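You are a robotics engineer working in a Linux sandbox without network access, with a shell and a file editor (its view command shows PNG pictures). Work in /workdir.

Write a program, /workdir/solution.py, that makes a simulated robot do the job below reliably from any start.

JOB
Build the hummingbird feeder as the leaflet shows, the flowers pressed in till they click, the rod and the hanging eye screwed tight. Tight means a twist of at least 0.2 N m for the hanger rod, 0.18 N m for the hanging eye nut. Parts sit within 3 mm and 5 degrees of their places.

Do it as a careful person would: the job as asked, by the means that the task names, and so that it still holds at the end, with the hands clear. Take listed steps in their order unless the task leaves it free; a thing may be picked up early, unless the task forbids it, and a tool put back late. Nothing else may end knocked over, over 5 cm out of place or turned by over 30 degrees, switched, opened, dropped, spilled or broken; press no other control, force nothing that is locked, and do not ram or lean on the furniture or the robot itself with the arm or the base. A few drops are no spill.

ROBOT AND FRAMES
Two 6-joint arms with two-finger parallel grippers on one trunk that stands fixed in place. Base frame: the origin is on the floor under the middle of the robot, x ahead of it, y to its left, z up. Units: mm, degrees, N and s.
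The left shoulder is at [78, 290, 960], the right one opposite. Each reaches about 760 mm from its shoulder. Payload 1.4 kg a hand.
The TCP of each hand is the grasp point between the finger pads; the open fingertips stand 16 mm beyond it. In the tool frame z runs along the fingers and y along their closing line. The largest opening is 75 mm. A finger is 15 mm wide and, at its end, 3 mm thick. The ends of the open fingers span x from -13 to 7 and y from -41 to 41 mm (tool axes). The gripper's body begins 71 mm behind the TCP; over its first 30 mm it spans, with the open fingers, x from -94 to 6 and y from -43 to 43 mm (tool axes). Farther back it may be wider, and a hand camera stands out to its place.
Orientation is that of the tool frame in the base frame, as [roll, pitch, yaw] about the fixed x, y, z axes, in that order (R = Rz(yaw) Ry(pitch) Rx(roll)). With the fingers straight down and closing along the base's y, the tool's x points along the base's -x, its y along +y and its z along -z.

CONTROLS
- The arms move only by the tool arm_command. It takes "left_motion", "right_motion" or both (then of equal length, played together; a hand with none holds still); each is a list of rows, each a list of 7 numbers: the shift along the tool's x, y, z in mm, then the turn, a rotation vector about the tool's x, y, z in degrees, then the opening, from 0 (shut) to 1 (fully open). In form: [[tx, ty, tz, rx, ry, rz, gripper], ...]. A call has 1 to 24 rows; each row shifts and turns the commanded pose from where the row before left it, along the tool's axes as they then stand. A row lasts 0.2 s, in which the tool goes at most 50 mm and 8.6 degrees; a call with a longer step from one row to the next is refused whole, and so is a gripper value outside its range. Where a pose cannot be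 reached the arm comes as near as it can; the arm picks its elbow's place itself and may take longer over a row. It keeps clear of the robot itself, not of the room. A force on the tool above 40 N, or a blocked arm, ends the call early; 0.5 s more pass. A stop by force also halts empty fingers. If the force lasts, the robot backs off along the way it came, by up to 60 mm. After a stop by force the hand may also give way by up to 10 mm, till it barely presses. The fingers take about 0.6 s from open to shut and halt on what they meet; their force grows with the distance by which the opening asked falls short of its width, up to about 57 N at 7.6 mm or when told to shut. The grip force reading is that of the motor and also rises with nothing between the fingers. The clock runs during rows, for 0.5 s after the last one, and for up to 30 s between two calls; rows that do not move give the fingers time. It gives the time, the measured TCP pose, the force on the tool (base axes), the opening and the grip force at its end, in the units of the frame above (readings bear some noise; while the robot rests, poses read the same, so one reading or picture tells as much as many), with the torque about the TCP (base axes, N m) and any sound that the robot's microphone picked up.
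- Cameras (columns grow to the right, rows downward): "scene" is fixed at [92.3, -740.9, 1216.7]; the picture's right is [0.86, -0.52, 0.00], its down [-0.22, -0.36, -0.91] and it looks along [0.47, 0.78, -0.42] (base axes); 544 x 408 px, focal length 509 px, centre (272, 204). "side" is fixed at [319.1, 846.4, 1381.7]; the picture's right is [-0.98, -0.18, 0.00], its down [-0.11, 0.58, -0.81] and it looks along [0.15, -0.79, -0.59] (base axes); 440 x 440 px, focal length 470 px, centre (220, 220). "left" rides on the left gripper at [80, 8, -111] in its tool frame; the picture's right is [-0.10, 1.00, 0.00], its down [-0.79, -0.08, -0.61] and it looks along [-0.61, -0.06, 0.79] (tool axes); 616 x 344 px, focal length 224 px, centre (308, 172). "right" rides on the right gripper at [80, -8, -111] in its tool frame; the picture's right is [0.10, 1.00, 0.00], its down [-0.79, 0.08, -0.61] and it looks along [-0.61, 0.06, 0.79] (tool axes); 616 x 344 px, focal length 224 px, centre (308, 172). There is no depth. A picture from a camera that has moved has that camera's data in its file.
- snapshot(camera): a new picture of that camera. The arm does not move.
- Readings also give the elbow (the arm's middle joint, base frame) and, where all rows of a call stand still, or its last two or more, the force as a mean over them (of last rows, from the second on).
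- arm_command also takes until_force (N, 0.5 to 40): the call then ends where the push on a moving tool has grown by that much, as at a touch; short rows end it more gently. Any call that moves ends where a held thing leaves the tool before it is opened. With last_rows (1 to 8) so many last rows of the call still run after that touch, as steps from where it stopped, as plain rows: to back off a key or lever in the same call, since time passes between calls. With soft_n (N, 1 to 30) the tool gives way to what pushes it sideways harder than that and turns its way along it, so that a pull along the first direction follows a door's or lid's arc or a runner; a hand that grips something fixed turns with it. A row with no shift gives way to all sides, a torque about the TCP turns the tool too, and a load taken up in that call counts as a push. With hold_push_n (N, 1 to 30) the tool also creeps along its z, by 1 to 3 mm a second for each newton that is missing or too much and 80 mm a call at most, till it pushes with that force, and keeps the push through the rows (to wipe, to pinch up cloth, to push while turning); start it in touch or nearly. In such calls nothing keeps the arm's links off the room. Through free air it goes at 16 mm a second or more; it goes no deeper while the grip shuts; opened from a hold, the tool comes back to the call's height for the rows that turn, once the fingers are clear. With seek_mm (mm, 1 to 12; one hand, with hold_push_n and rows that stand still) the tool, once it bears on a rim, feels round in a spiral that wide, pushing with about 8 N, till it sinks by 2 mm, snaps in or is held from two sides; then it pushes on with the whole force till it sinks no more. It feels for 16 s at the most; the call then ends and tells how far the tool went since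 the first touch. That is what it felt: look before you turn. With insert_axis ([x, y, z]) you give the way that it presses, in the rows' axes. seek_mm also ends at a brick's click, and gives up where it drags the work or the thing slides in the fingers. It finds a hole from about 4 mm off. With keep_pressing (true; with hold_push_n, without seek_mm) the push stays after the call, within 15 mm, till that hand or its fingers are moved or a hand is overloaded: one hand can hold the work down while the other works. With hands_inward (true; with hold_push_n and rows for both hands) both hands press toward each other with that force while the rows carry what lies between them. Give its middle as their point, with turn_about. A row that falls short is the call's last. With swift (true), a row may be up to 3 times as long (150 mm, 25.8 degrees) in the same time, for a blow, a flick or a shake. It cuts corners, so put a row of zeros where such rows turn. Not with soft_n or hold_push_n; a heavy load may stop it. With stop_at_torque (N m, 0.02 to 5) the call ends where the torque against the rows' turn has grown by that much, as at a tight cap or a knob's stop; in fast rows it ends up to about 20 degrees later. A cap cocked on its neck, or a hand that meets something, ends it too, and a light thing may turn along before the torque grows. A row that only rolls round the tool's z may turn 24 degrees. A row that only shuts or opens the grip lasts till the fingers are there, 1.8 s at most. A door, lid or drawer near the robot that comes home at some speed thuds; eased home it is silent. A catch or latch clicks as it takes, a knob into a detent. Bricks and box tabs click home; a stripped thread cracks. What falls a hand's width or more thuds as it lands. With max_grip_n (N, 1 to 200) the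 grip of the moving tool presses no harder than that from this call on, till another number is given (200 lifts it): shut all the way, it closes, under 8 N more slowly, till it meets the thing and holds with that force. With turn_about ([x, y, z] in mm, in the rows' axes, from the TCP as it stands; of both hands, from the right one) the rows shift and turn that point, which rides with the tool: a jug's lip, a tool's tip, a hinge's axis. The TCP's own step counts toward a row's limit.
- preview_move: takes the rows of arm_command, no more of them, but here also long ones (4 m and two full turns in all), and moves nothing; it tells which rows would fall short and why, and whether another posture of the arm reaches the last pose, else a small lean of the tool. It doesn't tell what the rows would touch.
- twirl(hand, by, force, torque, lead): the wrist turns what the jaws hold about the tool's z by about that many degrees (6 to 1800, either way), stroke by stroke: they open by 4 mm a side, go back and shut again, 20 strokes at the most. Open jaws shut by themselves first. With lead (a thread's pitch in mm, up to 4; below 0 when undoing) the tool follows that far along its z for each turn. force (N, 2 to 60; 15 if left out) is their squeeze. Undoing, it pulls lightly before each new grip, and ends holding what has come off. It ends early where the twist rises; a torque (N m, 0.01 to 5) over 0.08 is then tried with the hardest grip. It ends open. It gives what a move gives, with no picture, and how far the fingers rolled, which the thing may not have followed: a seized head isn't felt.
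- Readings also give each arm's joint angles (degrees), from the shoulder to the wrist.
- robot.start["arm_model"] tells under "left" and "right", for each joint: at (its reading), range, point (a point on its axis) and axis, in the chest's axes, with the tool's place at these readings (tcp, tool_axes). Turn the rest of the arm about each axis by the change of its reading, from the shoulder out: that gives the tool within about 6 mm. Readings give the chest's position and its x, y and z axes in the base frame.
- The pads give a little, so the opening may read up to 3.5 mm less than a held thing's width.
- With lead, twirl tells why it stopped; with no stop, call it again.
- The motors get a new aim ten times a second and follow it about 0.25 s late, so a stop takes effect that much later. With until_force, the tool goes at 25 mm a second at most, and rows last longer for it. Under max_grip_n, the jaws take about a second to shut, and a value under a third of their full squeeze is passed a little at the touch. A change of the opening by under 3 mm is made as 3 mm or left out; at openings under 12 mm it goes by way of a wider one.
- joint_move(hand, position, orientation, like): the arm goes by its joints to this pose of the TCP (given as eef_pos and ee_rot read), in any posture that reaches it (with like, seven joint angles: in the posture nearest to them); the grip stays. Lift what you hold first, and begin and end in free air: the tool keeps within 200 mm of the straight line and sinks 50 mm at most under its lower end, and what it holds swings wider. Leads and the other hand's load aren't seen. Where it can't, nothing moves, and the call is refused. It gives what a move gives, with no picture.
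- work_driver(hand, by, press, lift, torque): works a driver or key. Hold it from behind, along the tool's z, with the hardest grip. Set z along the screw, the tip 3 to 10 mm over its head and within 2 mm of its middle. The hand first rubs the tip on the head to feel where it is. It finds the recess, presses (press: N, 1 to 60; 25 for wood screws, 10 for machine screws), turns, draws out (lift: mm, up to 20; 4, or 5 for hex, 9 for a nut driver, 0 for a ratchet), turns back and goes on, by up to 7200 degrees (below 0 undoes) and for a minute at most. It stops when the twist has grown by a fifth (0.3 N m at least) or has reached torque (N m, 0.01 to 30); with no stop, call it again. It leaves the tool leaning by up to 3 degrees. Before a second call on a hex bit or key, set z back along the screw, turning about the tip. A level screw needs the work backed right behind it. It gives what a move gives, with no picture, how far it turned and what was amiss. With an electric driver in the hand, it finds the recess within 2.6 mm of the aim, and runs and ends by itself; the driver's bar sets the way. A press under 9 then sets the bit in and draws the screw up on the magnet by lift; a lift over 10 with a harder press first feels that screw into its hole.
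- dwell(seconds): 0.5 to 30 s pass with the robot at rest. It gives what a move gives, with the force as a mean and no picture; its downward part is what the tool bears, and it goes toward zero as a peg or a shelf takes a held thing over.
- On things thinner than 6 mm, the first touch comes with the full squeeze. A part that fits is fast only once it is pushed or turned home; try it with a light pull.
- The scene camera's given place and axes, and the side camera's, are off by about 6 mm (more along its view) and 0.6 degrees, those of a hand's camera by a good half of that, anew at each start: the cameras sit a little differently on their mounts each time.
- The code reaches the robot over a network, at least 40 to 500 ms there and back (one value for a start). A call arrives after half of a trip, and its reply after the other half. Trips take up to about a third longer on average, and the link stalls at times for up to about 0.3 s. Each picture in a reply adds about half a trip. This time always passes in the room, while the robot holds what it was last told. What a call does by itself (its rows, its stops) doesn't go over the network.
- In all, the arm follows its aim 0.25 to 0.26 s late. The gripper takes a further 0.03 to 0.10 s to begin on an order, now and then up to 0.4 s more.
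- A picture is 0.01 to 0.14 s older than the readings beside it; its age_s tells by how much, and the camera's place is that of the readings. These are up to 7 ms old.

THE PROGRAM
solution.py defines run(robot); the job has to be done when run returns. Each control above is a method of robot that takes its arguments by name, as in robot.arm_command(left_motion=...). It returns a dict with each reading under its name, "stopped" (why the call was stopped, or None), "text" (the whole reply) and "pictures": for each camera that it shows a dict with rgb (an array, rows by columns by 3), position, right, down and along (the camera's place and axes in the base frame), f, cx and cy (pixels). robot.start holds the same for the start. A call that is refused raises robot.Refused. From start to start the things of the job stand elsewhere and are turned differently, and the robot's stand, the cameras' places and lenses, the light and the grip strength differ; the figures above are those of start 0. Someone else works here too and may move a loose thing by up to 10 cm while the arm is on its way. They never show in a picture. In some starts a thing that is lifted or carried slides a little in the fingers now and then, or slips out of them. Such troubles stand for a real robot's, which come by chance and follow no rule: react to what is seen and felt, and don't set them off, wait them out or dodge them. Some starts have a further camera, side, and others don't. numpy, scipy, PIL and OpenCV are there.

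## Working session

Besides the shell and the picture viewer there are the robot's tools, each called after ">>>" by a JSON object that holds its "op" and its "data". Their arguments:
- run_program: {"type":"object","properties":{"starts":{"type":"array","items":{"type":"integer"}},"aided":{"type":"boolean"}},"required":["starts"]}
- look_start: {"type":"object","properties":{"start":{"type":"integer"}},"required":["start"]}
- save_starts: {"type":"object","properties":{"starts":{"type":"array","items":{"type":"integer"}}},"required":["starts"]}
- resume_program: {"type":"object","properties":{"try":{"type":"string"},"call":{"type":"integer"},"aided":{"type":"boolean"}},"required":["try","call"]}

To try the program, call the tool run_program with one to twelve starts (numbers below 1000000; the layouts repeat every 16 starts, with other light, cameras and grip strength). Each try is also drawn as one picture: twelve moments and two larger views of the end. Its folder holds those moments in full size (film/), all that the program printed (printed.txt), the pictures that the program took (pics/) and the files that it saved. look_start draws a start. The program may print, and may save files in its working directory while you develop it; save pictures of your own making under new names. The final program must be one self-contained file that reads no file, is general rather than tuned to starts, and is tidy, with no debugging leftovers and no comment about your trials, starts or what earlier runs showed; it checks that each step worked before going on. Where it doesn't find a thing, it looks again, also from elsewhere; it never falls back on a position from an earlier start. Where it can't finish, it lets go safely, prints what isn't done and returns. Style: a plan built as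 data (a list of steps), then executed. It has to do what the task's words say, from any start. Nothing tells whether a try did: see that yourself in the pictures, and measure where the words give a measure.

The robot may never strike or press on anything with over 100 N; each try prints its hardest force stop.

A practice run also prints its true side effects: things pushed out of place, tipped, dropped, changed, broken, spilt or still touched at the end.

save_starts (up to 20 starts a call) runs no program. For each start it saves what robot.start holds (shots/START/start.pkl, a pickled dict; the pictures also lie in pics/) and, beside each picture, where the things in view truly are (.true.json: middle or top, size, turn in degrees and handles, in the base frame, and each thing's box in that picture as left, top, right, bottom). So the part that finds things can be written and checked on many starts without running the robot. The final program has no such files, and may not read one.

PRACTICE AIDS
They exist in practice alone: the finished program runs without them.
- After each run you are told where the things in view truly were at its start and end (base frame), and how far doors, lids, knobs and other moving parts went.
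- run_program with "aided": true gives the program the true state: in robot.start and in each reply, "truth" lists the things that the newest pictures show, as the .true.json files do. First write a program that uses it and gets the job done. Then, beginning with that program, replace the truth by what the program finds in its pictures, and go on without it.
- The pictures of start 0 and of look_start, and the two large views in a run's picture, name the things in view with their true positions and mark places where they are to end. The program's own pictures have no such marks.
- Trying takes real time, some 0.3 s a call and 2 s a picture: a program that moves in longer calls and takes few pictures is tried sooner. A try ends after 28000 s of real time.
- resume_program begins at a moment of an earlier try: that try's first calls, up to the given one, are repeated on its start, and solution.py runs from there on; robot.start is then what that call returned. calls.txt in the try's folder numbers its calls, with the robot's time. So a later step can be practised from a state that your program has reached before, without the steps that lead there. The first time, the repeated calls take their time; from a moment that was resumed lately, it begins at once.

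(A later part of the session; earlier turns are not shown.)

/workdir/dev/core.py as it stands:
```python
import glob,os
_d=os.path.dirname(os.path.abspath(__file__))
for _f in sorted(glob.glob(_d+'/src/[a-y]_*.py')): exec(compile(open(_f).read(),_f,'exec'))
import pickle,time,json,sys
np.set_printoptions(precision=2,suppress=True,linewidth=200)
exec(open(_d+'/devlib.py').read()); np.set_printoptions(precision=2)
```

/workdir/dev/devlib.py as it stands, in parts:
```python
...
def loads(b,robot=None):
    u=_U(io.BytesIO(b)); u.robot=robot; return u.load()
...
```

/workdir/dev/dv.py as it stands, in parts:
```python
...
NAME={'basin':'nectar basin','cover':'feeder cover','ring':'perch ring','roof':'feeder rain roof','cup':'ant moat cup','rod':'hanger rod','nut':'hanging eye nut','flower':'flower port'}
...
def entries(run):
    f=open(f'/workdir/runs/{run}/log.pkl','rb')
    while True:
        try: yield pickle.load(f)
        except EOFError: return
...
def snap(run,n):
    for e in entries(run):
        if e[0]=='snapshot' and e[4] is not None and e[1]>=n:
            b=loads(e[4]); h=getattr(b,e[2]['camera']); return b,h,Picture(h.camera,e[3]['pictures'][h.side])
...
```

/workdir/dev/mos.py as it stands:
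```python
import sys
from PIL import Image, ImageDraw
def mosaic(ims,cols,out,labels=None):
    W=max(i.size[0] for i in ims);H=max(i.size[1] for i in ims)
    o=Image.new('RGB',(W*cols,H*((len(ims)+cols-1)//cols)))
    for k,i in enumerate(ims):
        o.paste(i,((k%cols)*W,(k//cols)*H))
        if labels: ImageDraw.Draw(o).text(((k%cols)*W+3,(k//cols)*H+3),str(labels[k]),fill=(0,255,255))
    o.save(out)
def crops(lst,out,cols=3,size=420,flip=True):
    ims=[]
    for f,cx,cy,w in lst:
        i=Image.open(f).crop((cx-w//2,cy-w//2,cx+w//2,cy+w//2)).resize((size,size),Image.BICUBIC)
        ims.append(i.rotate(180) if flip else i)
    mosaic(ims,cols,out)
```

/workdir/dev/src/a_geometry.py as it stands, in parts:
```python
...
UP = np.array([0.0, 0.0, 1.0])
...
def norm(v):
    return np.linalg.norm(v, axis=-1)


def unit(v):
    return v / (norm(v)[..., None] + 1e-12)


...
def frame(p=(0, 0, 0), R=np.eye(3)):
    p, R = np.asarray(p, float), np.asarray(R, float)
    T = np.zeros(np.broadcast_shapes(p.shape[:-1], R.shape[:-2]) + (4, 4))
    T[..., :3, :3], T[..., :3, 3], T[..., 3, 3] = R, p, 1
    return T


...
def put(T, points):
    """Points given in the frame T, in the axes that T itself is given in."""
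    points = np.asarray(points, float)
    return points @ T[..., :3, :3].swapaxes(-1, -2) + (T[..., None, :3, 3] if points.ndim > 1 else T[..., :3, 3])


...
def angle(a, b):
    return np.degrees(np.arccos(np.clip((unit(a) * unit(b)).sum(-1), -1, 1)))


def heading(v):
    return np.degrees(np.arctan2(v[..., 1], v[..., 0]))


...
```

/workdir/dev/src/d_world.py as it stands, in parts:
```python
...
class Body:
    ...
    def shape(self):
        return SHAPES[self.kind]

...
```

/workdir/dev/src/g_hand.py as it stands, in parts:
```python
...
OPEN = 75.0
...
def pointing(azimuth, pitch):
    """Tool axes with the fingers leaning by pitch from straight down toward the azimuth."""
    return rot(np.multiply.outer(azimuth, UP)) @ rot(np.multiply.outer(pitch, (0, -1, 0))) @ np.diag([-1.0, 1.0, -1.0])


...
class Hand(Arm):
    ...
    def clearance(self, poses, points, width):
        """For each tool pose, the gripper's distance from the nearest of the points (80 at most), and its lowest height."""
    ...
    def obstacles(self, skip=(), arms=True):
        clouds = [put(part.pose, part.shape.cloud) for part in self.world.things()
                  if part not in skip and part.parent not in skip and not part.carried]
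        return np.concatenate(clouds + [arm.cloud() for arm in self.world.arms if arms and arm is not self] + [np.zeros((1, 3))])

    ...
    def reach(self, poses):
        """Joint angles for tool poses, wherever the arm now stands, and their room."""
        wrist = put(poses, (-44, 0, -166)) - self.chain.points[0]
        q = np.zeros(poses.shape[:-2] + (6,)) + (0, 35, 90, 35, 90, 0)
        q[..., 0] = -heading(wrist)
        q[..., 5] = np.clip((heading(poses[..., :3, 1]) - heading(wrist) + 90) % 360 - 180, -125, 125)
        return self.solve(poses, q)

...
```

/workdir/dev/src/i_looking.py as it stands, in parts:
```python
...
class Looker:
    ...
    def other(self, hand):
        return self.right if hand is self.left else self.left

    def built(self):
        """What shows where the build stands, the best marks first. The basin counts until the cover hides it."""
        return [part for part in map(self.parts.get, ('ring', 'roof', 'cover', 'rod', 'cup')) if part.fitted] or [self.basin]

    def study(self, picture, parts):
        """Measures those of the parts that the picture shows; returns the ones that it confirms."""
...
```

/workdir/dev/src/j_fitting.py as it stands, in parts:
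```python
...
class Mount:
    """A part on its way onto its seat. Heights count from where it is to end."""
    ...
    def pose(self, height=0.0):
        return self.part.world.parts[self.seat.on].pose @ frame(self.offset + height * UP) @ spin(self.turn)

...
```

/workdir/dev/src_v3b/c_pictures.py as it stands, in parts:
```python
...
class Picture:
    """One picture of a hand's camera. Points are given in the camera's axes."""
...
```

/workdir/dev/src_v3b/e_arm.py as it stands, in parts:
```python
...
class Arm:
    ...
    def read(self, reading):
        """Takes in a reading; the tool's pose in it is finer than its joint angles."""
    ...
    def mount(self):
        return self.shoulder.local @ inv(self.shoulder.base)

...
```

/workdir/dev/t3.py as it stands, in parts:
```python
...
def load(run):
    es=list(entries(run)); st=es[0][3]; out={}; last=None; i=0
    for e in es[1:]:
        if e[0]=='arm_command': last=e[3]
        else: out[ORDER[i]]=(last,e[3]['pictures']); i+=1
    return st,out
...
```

```bash
cd /workdir/dev; ls ../runs | cut -c1-3 | uniq -c | tr '\n' ' '; grep -il "seek\|felt" ../runs/*/log.txt ../runs/*/printed.txt | head -20; grep -n "seek" src_v2/*.py *.py | head; ls
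```

```text
      1 002       1 003       2 004      10 005       1 006       6 007       2 008       2 009      12 010       8 011       2 012       2 013       6 014      12 015      12 016 src_v2/g_hand.py:222:    def seek(self, width, force):
src_v2/g_hand.py:224:        self.send([self.command], hold_push_n=force, seek_mm=width, insert_axis=(-self.pose[2, :3]).tolist())
e4.py:20:    def seek(s,w=3,f=6):
e4.py:21:        s.h.seek(w,f); s.b.trace('sought',s.height()-s.seat.mouth,s.h.force,s.h.reading['text'].split('\n')[:2],s.b.robot.true(s.p.kind,'basin'))
e4.py:43:        if j.height()>j.seat.mouth-2: j.seek()
e4.py:45:        if j.height()>3: j.seek(); j.lower()
e4.py:50:            if j.height()>j.seat.mouth-2: j.seek()
e4.py:58:        if START%2: j.seek()
e4.py:82:            if j.height()>j.seat.mouth-2: j.seek()
e4.py:84:            if j.height()>6: j.seek(); j.lower()
an1.py
an3.py
an4.py
cal0.py
cal1.py
cal2.py
cal3.py
cal3r.py
cal4.py
cal5.py
core.py
devlib.py
dv.py
e1.py
e2.py
e3.py
e4.py
e5.py
e6.py
e7.py
ed.py
fake.py
fing.py
fk.sh
fs.py
id.pkl
id1.py
id2.py
id3.py
jd.py
kin0.py
layouts.pkl
lg
m1.py
mk.sh
mos.py
nutdata.py
show2.py
src
src_v2
src_v3
src_v3b
t1.py
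t2.py
t3.py
t4.py
v0.py
x1.py
x2.py
x3.py
x4.py
xlib.py
```

```bash
cd /workdir/dev; grep -h -B1 -A1 "sought" ../runs/*/log.txt ../runs/*/printed.txt 2>/dev/null | cut -c1-260 | head -60
```

```text
[30 43]     lower 18.9 [2.6, -0.5, 10.4]
[32 60]     sought -14.9 [-0.2, 0.1, 6.6] ['time: 60.1', 'left_eef_pos: [434.5, 226.6, 822.1]'] basin [437, 224, 778] yaw -90 tilt 0 | cover [0, 1, 62] yaw -118 tilt 0
[33 62]     lower 18.6 [2.3, -0.2, 17.4]
--
[40 48]     dipped 0.6 [-2.5, 1.6, 1.6] cover [-2, 3, 77] yaw -118 tilt 1
[42 66]     sought -0.7 [0.3, -0.6, 6.0] ['time: 65.5', 'left_eef_pos: [465.1, -5.2, 835.1]'] basin [468, -18, 778] yaw -69 tilt 0 | cover [-1, 3, 77] yaw -118 tilt 3
[43 67]     lower 32.6 [-3.8, 2.9, 10.2]
[45 84]     sought -0.0 [-1.2, 1.1, 7.3] ['time: 84.0', 'left_eef_pos: [464.5, -8.2, 837.2]'] basin [468, -18, 778] yaw -69 tilt 0 | cover [-1, 3, 77] yaw -119 tilt 2
[46 86]     lower 33.8 [2.5, -1.3, 9.2]
--
[41 64]     dipped 0.8 [-1.3, 1.4, 2.1] cover [-2, 4, 77] yaw -106 tilt 0
[43 82]     sought 0.6 [-0.6, 0.4, 6.3] ['time: 81.7', 'left_eef_pos: [469.0, 63.1, 838.2]'] basin [475, 63, 778] yaw 177 tilt 0 | cover [-1, 4, 77] yaw -106 tilt 1
[44 84]     lower 32.9 [-3.7, 2.9, 9.5]
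[46 101]     sought 0.3 [-0.8, 0.6, 7.0] ['time: 101.2', 'left_eef_pos: [469.1, 63.0, 837.9]'] basin [475, 63, 778] yaw 177 tilt 0 | cover [-1, 4, 77] yaw -107 tilt 2
[47 104]     lower 32.9 [-3.2, 2.6, 10.4]
--
[90 163]     dipped 5.9 [-0.6, -2.7, 12.0] flower [-43, 10, 64] yaw -108 tilt 39
[92 180]     sought 6.1 [-2.0, -0.7, 7.5] ['time: 180.5', 'left_eef_pos: [430.3, 65.9, 816.9]'] basin [479, 67, 778] yaw -180 tilt 0 | flower [-43, 10, 64] yaw -107 tilt 41
[93 183]     lower 11.3 [-3.9, 0.1, 13.1]
--
[163 296] CHECKPOINT rod
[165 314]     sought 5.5 [-0.2, -0.1, 6.4] ['time: 313.9', 'left_eef_pos: [302.4, 151.0, 993.5]'] 
[165 314] sweep 45.0 -45.0
--
[41 76] STOPPED stopped in row 1 (left hand): it sank and bears again, or is held from two sides; the commanded pose is now the measured one
[42 76]     sought -33.7 [-0.3, 0.2, 5.1] ['time: 76.0', 'left_eef_pos: [472.3, 71.2, 802.0]'] basin [477, 73, 778] yaw -89 tilt 0 | cover [0, 0, 43] yaw -43 tilt 0
[43 76] lowered [-0.9, 0.3, 29.3, 1.0, -44.9] basin [477, 73, 778] yaw -89 tilt 0 | cover [0, 0, 43] yaw -43 tilt 0
--
[75 126] STOPPED stopped in row 1 (left hand): it sank and bears again, or is held from two sides; the commanded pose is now the measured one
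[76 126]     sought -4.8 [0.0, 0.6, 6.8] ['time: 126.5', 'left_eef_pos: [433.4, 106.7, 806.2]'] basin [477, 73, 778] yaw -89 tilt 0 | flower [-36, 33, 45] yaw 62 tilt 33
[77 129]     lower 1.6 [-5.0, 2.8, 3.5]
--
[140 238] STOPPED stopped in row 1 (right hand): the arm was blocked; the commanded pose is now the measured one
[141 238]     sought 27.3 [-2.2, -1.8, 7.5] ['time: 237.5', 'left_eef_pos: [317.4, 153.0, 987.0]'] basin [496, 80, 778] yaw -85 tilt 0 | rod [0, 0, 134] yaw -40 tilt 0
[141 238] sweep 22.5 -30.0
```

```bash
cd /workdir/dev; cat > /tmp/a.py <<'E'
from dv import *
np.set_printoptions(precision=1,suppress=True,linewidth=200)
for run,n in (('016_start0',185),('016_start3',259),('016_start7',213),('016_start15',130),('016_start4',130)):
    b,h,p=snap(run,n); hand=b.left; other=b.right
    print(run,b.basin.place,other.pose[:3,3],angle(other.pose[:3,2],-UP))
    point=b.basin.place+50*UP; az=heading(point-other.chain.points[0]); mount=other.camera.local
    for d in (260,310,370,430,500):
        o=[]
        for pitch in (55,45,35,25):
            R=pointing(az,pitch); eye=point-d*R@mount[:3,:3]@unit(np.array([0,-0.33,1])); pose=frame(eye-R@mount[:3,3],R)
            q,room=other.reach(pose); o.append(f"{pitch}: {pose[:3,3]} {room:.0f} {other.clearance(pose[None],other.obstacles(),OPEN)[0][0]:.0f}")
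        print('  ',d,' | '.join(o))
E
python3 - < /tmp/a.py
```

```text
016_start0 [433.1 372.2 748. ] [ 246.2 -382.3  991.1] 0.6116132229612075
   260 55: [376.4 265.9 866.2] 36 38 | 45: [383.  277.9 886.1] -99 20 | 35: [391.3 292.6 903.3] -99 -5 | 25: [400.8 309.8 917.3] -99 -37
   310 55: [354.4 223.  879.4] 56 50 | 45: [362.5 237.6 907.4] 26 43 | 35: [372.8 256.2 932.1] -99 12 | 25: [385.1 278.3 952.8] -99 -32
   370 55: [328.  171.5 895.2] 73 77 | 45: [337.9 189.2 933. ] 47 55 | 35: [350.7 212.5 966.8] -99 26 | 25: [366.3 240.5 995.4] -99 -13
   430 55: [301.6 120.  911. ] 58 80 | 45: [313.2 140.9 958.7] 62 78 | 35: [ 328.7  168.8 1001.4] 17 34 | 25: [ 347.5  202.7 1038. ] -99 -2
   500 55: [270.8  59.9 929.4] 45 80 | 45: [284.4  84.5 988.5] 65 80 | 35: [ 302.9  117.8 1041.8] 32 63 | 25: [ 325.5  158.6 1087.7] -99 43
016_start3 [435.9 331.7 745.3] [ 245.5 -380.5  987.4] 0.3981662961692039
   260 55: [372.6 227.3 867.2] 53 51 | 45: [379.9 239.6 887.3] 25 31 | 35: [388.9 254.8 904.6] -99 5 | 25: [399.3 272.3 918.6] -99 -27
   310 55: [349.4 185.  880.5] 69 63 | 45: [358.3 200.  908.8] 44 42 | 35: [369.6 218.9 933.6] -99 18 | 25: [382.9 241.3 954.2] -99 -21
   370 55: [321.7 134.3 896.5] 62 80 | 45: [332.4 152.4 934.6] 60 61 | 35: [346.4 175.9 968.4] 21 28 | 25: [363.2 204.1 997. ] -99 -2
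   430 55: [293.9  83.6 912.5] 49 80 | 45: [306.6 104.8 960.4] 70 80 | 35: [ 323.2  132.8 1003.2] 35 53 | 25: [ 343.5  166.9 1039.7] -99 17
   500 55: [261.6  24.4 931.2] 37 80 | 45: [276.4  49.3 990.4] 65 80 | 35: [ 296.2   82.6 1043.8] 35 80 | 25: [ 320.5  123.5 1089.6] -99 67
016_start7 [405.5 356.5 747.1] [ 247.5 -379.5  989.3] 0.35525805874201105
   260 55: [350.7 255.3 870.1] 48 60 | 45: [357.4 268.  888.9] 16 38 | 35: [365.6 283.5 905. ] -99 5 | 25: [374.9 301.2 917.9] -99 5
   310 55: [329.7 212.  883.7] 65 80 | 45: [337.8 227.5 910.7] 39 61 | 35: [348.  246.9 934.3] -99 31 | 25: [360.  269.6 953.7] -99 16
   370 55: [304.4 160.1 900. ] 65 80 | 45: [314.3 178.9 936.8] 56 74 | 35: [327.  203.  969.3] 12 41 | 25: [342.1 231.8 996.7] -99 23
   430 55: [279.1 108.2 916.3] 52 80 | 45: [290.7 130.2 962.9] 68 80 | 35: [ 305.9  159.1 1004.4] 29 69 | 25: [ 324.3  193.9 1039.7] -99 48
   500 55: [249.6  47.6 935.3] 40 80 | 45: [263.3  73.5 993.3] 68 80 | 35: [ 281.4  107.9 1045.3] 38 80 | 25: [ 303.4  149.8 1089.8] -99 75
016_start15 [440.9 495.5 743.5] [ 245.6 -379.7  994.9] 0.7895255382576197
   260 55: [391.9 393.6 863.1] -99 -24 | 45: [397.8 406.  881.7] -99 -41 | 35: [405.1 421.2 897.6] -99 -6 | 25: [413.4 438.7 910.3] -99 14
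   310 55: [372.4 349.5 876.6] -99 -21 | 45: [379.7 364.8 903.4] -99 -38 | 35: [388.9 384.  926.8] -99 -25 | 25: [399.7 406.5 946.1] -99 15
   370 55: [349.1 296.7 892.9] 27 -16 | 45: [358.  315.2 929.4] -99 -35 | 35: [369.5 339.3 961.8] -99 -23 | 25: [383.3 368.  989. ] -99 -11
   430 55: [325.8 243.8 909.1] 52 -7 | 45: [336.3 265.7 955.4] 4 -17 | 35: [350.1 294.5 996.8] -99 -14 | 25: [ 366.8  329.4 1032. ] -99 -11
   500 55: [298.6 182.2 928. ] 73 9 | 45: [311.  208.  985.7] 37 -4 | 35: [ 327.5  242.4 1037.6] -99 -20 | 25: [ 347.6  284.4 1082.1] -99 2
016_start4 [471.6 182.4 744.2] [ 252.8 -382.2  995.1] 0.6070391354039983
   260 55: [394.8  91.5 869.6] 61 47 | 45: [404.5 102.8 889.2] 67 25 | 35: [416.2 116.5 905.8] 41 8 | 25: [429.6 132.3 919. ] -99 -3
   310 55: [364.9  53.9 883.4] 50 80 | 45: [376.5  67.6 911.1] 69 66 | 35: [391.2  84.8 935.2] 52 45 | 25: [408.3 104.9 955. ] 9 22
   370 55: [328.9   8.8 899.9] 38 80 | 45: [343.   25.4 937.4] 59 80 | 35: [361.1  46.7 970.4] 50 73 | 25: [382.7  72.  998.1] 21 36
   430 55: [292.9 -36.3 916.5] 28 80 | 45: [309.4 -16.8 963.7] 52 80 | 35: [ 331.1    8.5 1005.7] 45 80 | 25: [ 357.1   39.1 1041.3] 16 68
   500 55: [250.9 -88.8 935.8] 21 80 | 45: [270.3 -66.1 994.3] 47 80 | 35: [ 296.   -36.  1046.8] 36 80 | 25: [ 327.2    0.7 1091.6] 7 80
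```

```bash
cd /workdir/dev; Q=1 ./lg 016_4 72 100 170 | grep -v "study left" | head -30;  Q=1 ./lg 016_0 98 120 170 | grep -v "study left" | head -20; for s in 0 1 2 3 4 5 6 7 9 11 12 15; do echo $s $(grep -c "move right" ../runs/016_start$s/log.txt); done
```

```text
72 released True 1.57 0.52 0.19 -0.52 True TRUE basin [478,170,778] yaw -90 tilt 0 | ring [0,1,47] yaw -32 tilt 0
72 CHECKPOINT 4
72 STEP put the perch ring on the cover True
72 CHECKPOINT 5
72 STEP bring the feeder within easy reach True
72 . move left [372.7,283.4,870.2] 10.0 spare 5.03
74 confirm flower 0.89 [368.7,287.1,744.3] 0.03
74 fetch flower [368.7,287.2,744.7] ('left',(1.2),0)
74 . move left [367.4,288.1,824.2] 0.03 spare 27.5
83 regain flower 0.44 0.0 [0.0,0.0,0.0,0.0,0.0,0.0]
83 took flower 29.0 [1.6,0.5,-0.9,-0.5,2.2,3.4]
83 . move right [361.0,74.4,903.7] 45.0 spare 37.93
84 . move left [433.3,204.9,833.0] 2.18 spare 2.0
87 . study right ring 0.67
87 . study right cover 0.58
87 . study right flower 0.64
90 . study right ring 0.72
90 . study right cover 0.61
90 . study right flower 0.85
90 aim 10.05 [-1.1,-0.6,0.4] tilt 0.24 ricoricoflfl
91 . trim [0.0,0.0,0.0,0.22,0.0,1.15] [-0.0,-0.0,0.39,0.1,-0.02,1.2]
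93 . study right ring 0.68
93 . study right cover 0.6
93 . study right flower 0.75
93 aim 8.78 [1.0,-0.1,-0.5] tilt 0.52 ricoricoflfl
94 . trim [0.0,-0.0,0.0,-0.25,0.0,-0.23] [0.07,0.02,0.03,-0.31,0.29,-0.11]
96 . study right ring 0.69
96 . study right cover 0.6
96 . study right flower 0.72
96 aim 7.69 [0.2,-0.6,-0.2] tilt 4.0 ricoricoflfl
98 CHECKPOINT 5
98 STEP bring the feeder within easy reach True
98 . move left [386.4,153.6,870.4] 10.0 spare 55.0
100 confirm flower 0.91 [387.5,158.7,748.7] 0.09
100 fetch flower [387.9,158.3,747.8] ('left',(1.2),0)
100 . move left [386.7,159.2,827.3] 0.04 spare 29.56
108 took flower 29.0 [-0.3,0.3,-1.1,-0.7,-1.2,-0.2]
108 . move left [470.0,393.7,835.8] 1.4 spare 2.0
111 . study right ring 0.0
111 . study right cover 0.0
111 . study right flower 0.0
114 . study right ring 0.0
114 . study right cover 0.0
114 . study right flower 0.0
114 aim 7.94 [-0.1,0.0,0.1] tilt 0.61 ricofl
117 . study right ring 0.0
117 . study right cover 0.0
117 . study right flower 0.0
118 dipped -3.6 aside 1.56 tilt 2.15 TRUE basin [443,368,778] yaw 99 tilt 0 | flower [39,21,45] yaw 149 tilt 1
119 press 22 2.14 1.89
0 19
1 19
2 34
3 23
4 49
5 55
6 33
7 55
9 26
11 27
12 26
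15 24
```

```bash
cd /workdir/dev; cat > rp.py <<'E'
from dv import *
import re,os
np.set_printoptions(precision=1,suppress=True,linewidth=200)
def segs(run,kind):
    """(first snapshot before the grasp, end) for each insertion"""
    o=[];t=None
    for l in open(f'/workdir/runs/{run}/log.txt'):
        m=re.match(r'\[(\d+) ',l)
        if not m: continue
        n=int(m[1])
        if f'took {kind}' in l: t=n
        elif t and (' dipped ' in l): 
            if not o or o[-1][0]!=t: o.append([t,n])
        elif ' took ' in l: t=None
    return o
def cut(run,kind):
    f=f'/tmp/seg_{run}_{kind}.pkl'
    if not os.path.exists(f):
        S=segs(run,kind); out=[[] for _ in S]
        for e in entries(run):
            for k,(a,b) in enumerate(S):
                if a<=e[1]<=b: out[k].append(e if e[1]==a else e[:4]+(None,))
        pickle.dump(out,open(f,'wb'))
    return pickle.load(open(f,'rb'))
def play(seg,other=True,keep=None):
    b=loads(seg[0][4]); hand=b.left if b.left.held else b.right; part=hand.held; Q=[]
    for e in seg:
        if e[0]=='arm_command':
            for a in b.hands: a.read(e[3])
        elif e[2]['camera']!='scene':
            h=getattr(b,e[2]['camera'])
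            if h is hand or other:
                p=Picture(h.camera,e[3]['pictures'][h.side]); b.study(p,b.built()); seen=b.study(p,[part]); Q.append((h is hand,bool(seen)))
                if keep is not None: keep[h is hand]=p
        else:
            m=min([Mount(part,k) for k in range(4)] if part.kind=='flower' else [Mount(part)],key=lambda m:m.aside); T=e[3]['truth']; B=[t for t in T if t['name']==NAME['basin']][0]['centre']
            mid=put(part.pose,part.shape.middle)-put(b.basin.pose,b.basin.shape.middle)
            t=min([t for t in T if t['name']==NAME[part.kind]],key=lambda t:norm(np.subtract(t['centre'],B)-mid))
            d=mid-np.subtract(t['centre'],B); x=unit(hand.pose[:3,0]*[1,1,0]); Q=np.array(Q)
            return b,np.array([d@x,d@np.cross(UP,x),d[2],m.tilt,t['tilt'],Q[~Q[:,0],1].sum()])
def allsegs(kind,starts=(0,3,4,6,7,11),r='016'):
    return [(s,g) for s in starts for g in cut(f'{r}_start{s}',kind)]
E
cat > /tmp/a.py <<'E'
from rp import *
for s,g in allsegs('flower'):
    print(s,g[0][1],play(g,False)[1],play(g,True)[1])
E
time python3 - < /tmp/a.py
```

```text
0 108 [1.  0.4 0.9 2.2 1.  0. ] [1.  0.4 0.9 2.2 1.  0. ]
0 139 [0.  0.5 1.2 3.6 1.  0. ] [0.  0.5 1.2 3.6 1.  0. ]
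0 168 [ 0.4 -0.7  1.6  1.5  2.   0. ] [ 0.4 -0.7  1.6  1.5  2.   0. ]
0 323 [ 0.5 -0.9  1.9  1.4  3.   0. ] [ 0.5 -0.9  1.9  1.4  3.   0. ]
0 458 [ 0.6 -0.5  1.8  1.5  1.   0. ] [ 0.6 -0.5  1.8  1.5  1.   0. ]
0 563 [ 0.6 -1.9  1.3  0.3  2.   0. ] [ 0.6 -1.9  1.3  0.3  2.   0. ]
3 115 [0.2 1.7 3.  1.9 2.  0. ] [0.2 1.7 3.  1.9 2.  0. ]
3 211 [2.5 0.5 1.7 3.3 5.  0. ] [2.5 0.5 1.7 3.3 5.  0. ]
3 254 [2.  0.  1.3 1.8 4.  0. ] [2.  0.  1.3 1.8 4.  0. ]
3 388 [ 3.  -0.5  2.6  4.4  1.   0. ] [ 3.  -0.5  2.6  4.4  1.   0. ]
3 589 [0.7 1.1 2.9 1.4 1.  0. ] [0.7 1.1 2.9 1.4 1.  0. ]
4 83 [3.  2.5 3.2 2.7 1.  0. ] [-0.1  2.3  0.1  1.8  1.   5. ]
4 125 [ 0.7 -0.1  0.9  0.8  0.   0. ] [ 0.2 -0.1  0.1  1.2  0.   6. ]
4 166 [-1.  -1.2  1.9  2.   2.   0. ] [-2.3 -1.2  0.1  1.   2.   5. ]
4 217 [-0.2 -0.5  0.2  5.2  2.   0. ] [-1.1  0.5 -0.2  3.6  2.   4. ]
6 122 [ 1.5 -0.3  0.2  1.3  3.   0. ] [ 1.5 -0.3  0.2  1.3  3.   0. ]
6 152 [ 1.  -0.   1.5  2.2  1.   0. ] [ 1.  -0.   1.5  2.2  1.   0. ]
6 337 [-0.1 -1.1  0.3  2.3  1.   0. ] [-0.1 -1.1  0.3  2.3  1.   0. ]
6 425 [ 0.4 -1.7  0.8  0.6  1.   0. ] [ 0.4 -1.7  0.8  0.6  1.   0. ]
6 531 [  2.8   0.6 -16.5   1.1 176.    0. ] [  2.8   0.6 -16.5   1.1 176.    0. ]
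7 117 [0.7 1.6 1.3 2.4 2.  0. ] [0.7 1.6 1.3 2.4 2.  0. ]
7 170 [-0.2  0.8  0.4  3.1  3.   0. ] [-0.2  0.8  0.4  3.1  3.   0. ]
7 208 [ 0.1 -0.9  0.6  1.8  3.   0. ] [ 0.1 -0.9  0.6  1.8  3.   0. ]
7 257 [0.7 0.2 0.7 2.6 3.  0. ] [0.7 0.2 0.7 2.6 3.  0. ]
11 92 [ 3.6 -1.   2.8  5.7  4.   0. ] [ 0.9 -0.8  0.   2.9  4.   4. ]
11 129 [0.2 2.9 2.8 3.  7.  0. ] [-0.   2.6  2.2  3.7  7.   0. ]
11 337 [ 0.7 -0.2  0.4  3.9  4.   0. ] [ 0.6 -0.6  0.2  3.5  4.   4. ]
11 368 [-1.3  0.5 -0.1  2.1  3.   0. ] [-1.4  0.3 -0.2  1.5  3.   3. ]
11 403 [-0.2  1.7  0.8  2.   3.   0. ] [-1.7  3.8  0.4  2.5  3.   8. ]
real	1m8.518s
user	1m56.201s
sys	0m9.155s
```

```bash
cd /workdir/dev; wc -l src/*.py
```

```text
   152 src/a_geometry.py
   144 src/b_shapes.py
   154 src/c_pictures.py
   230 src/d_world.py
   130 src/e_arm.py
   144 src/f_finding.py
   291 src/g_hand.py
   117 src/h_grasps.py
   240 src/i_looking.py
   374 src/j_fitting.py
   181 src/k_screwing.py
    44 src/l_plan.py
  2201 total
```

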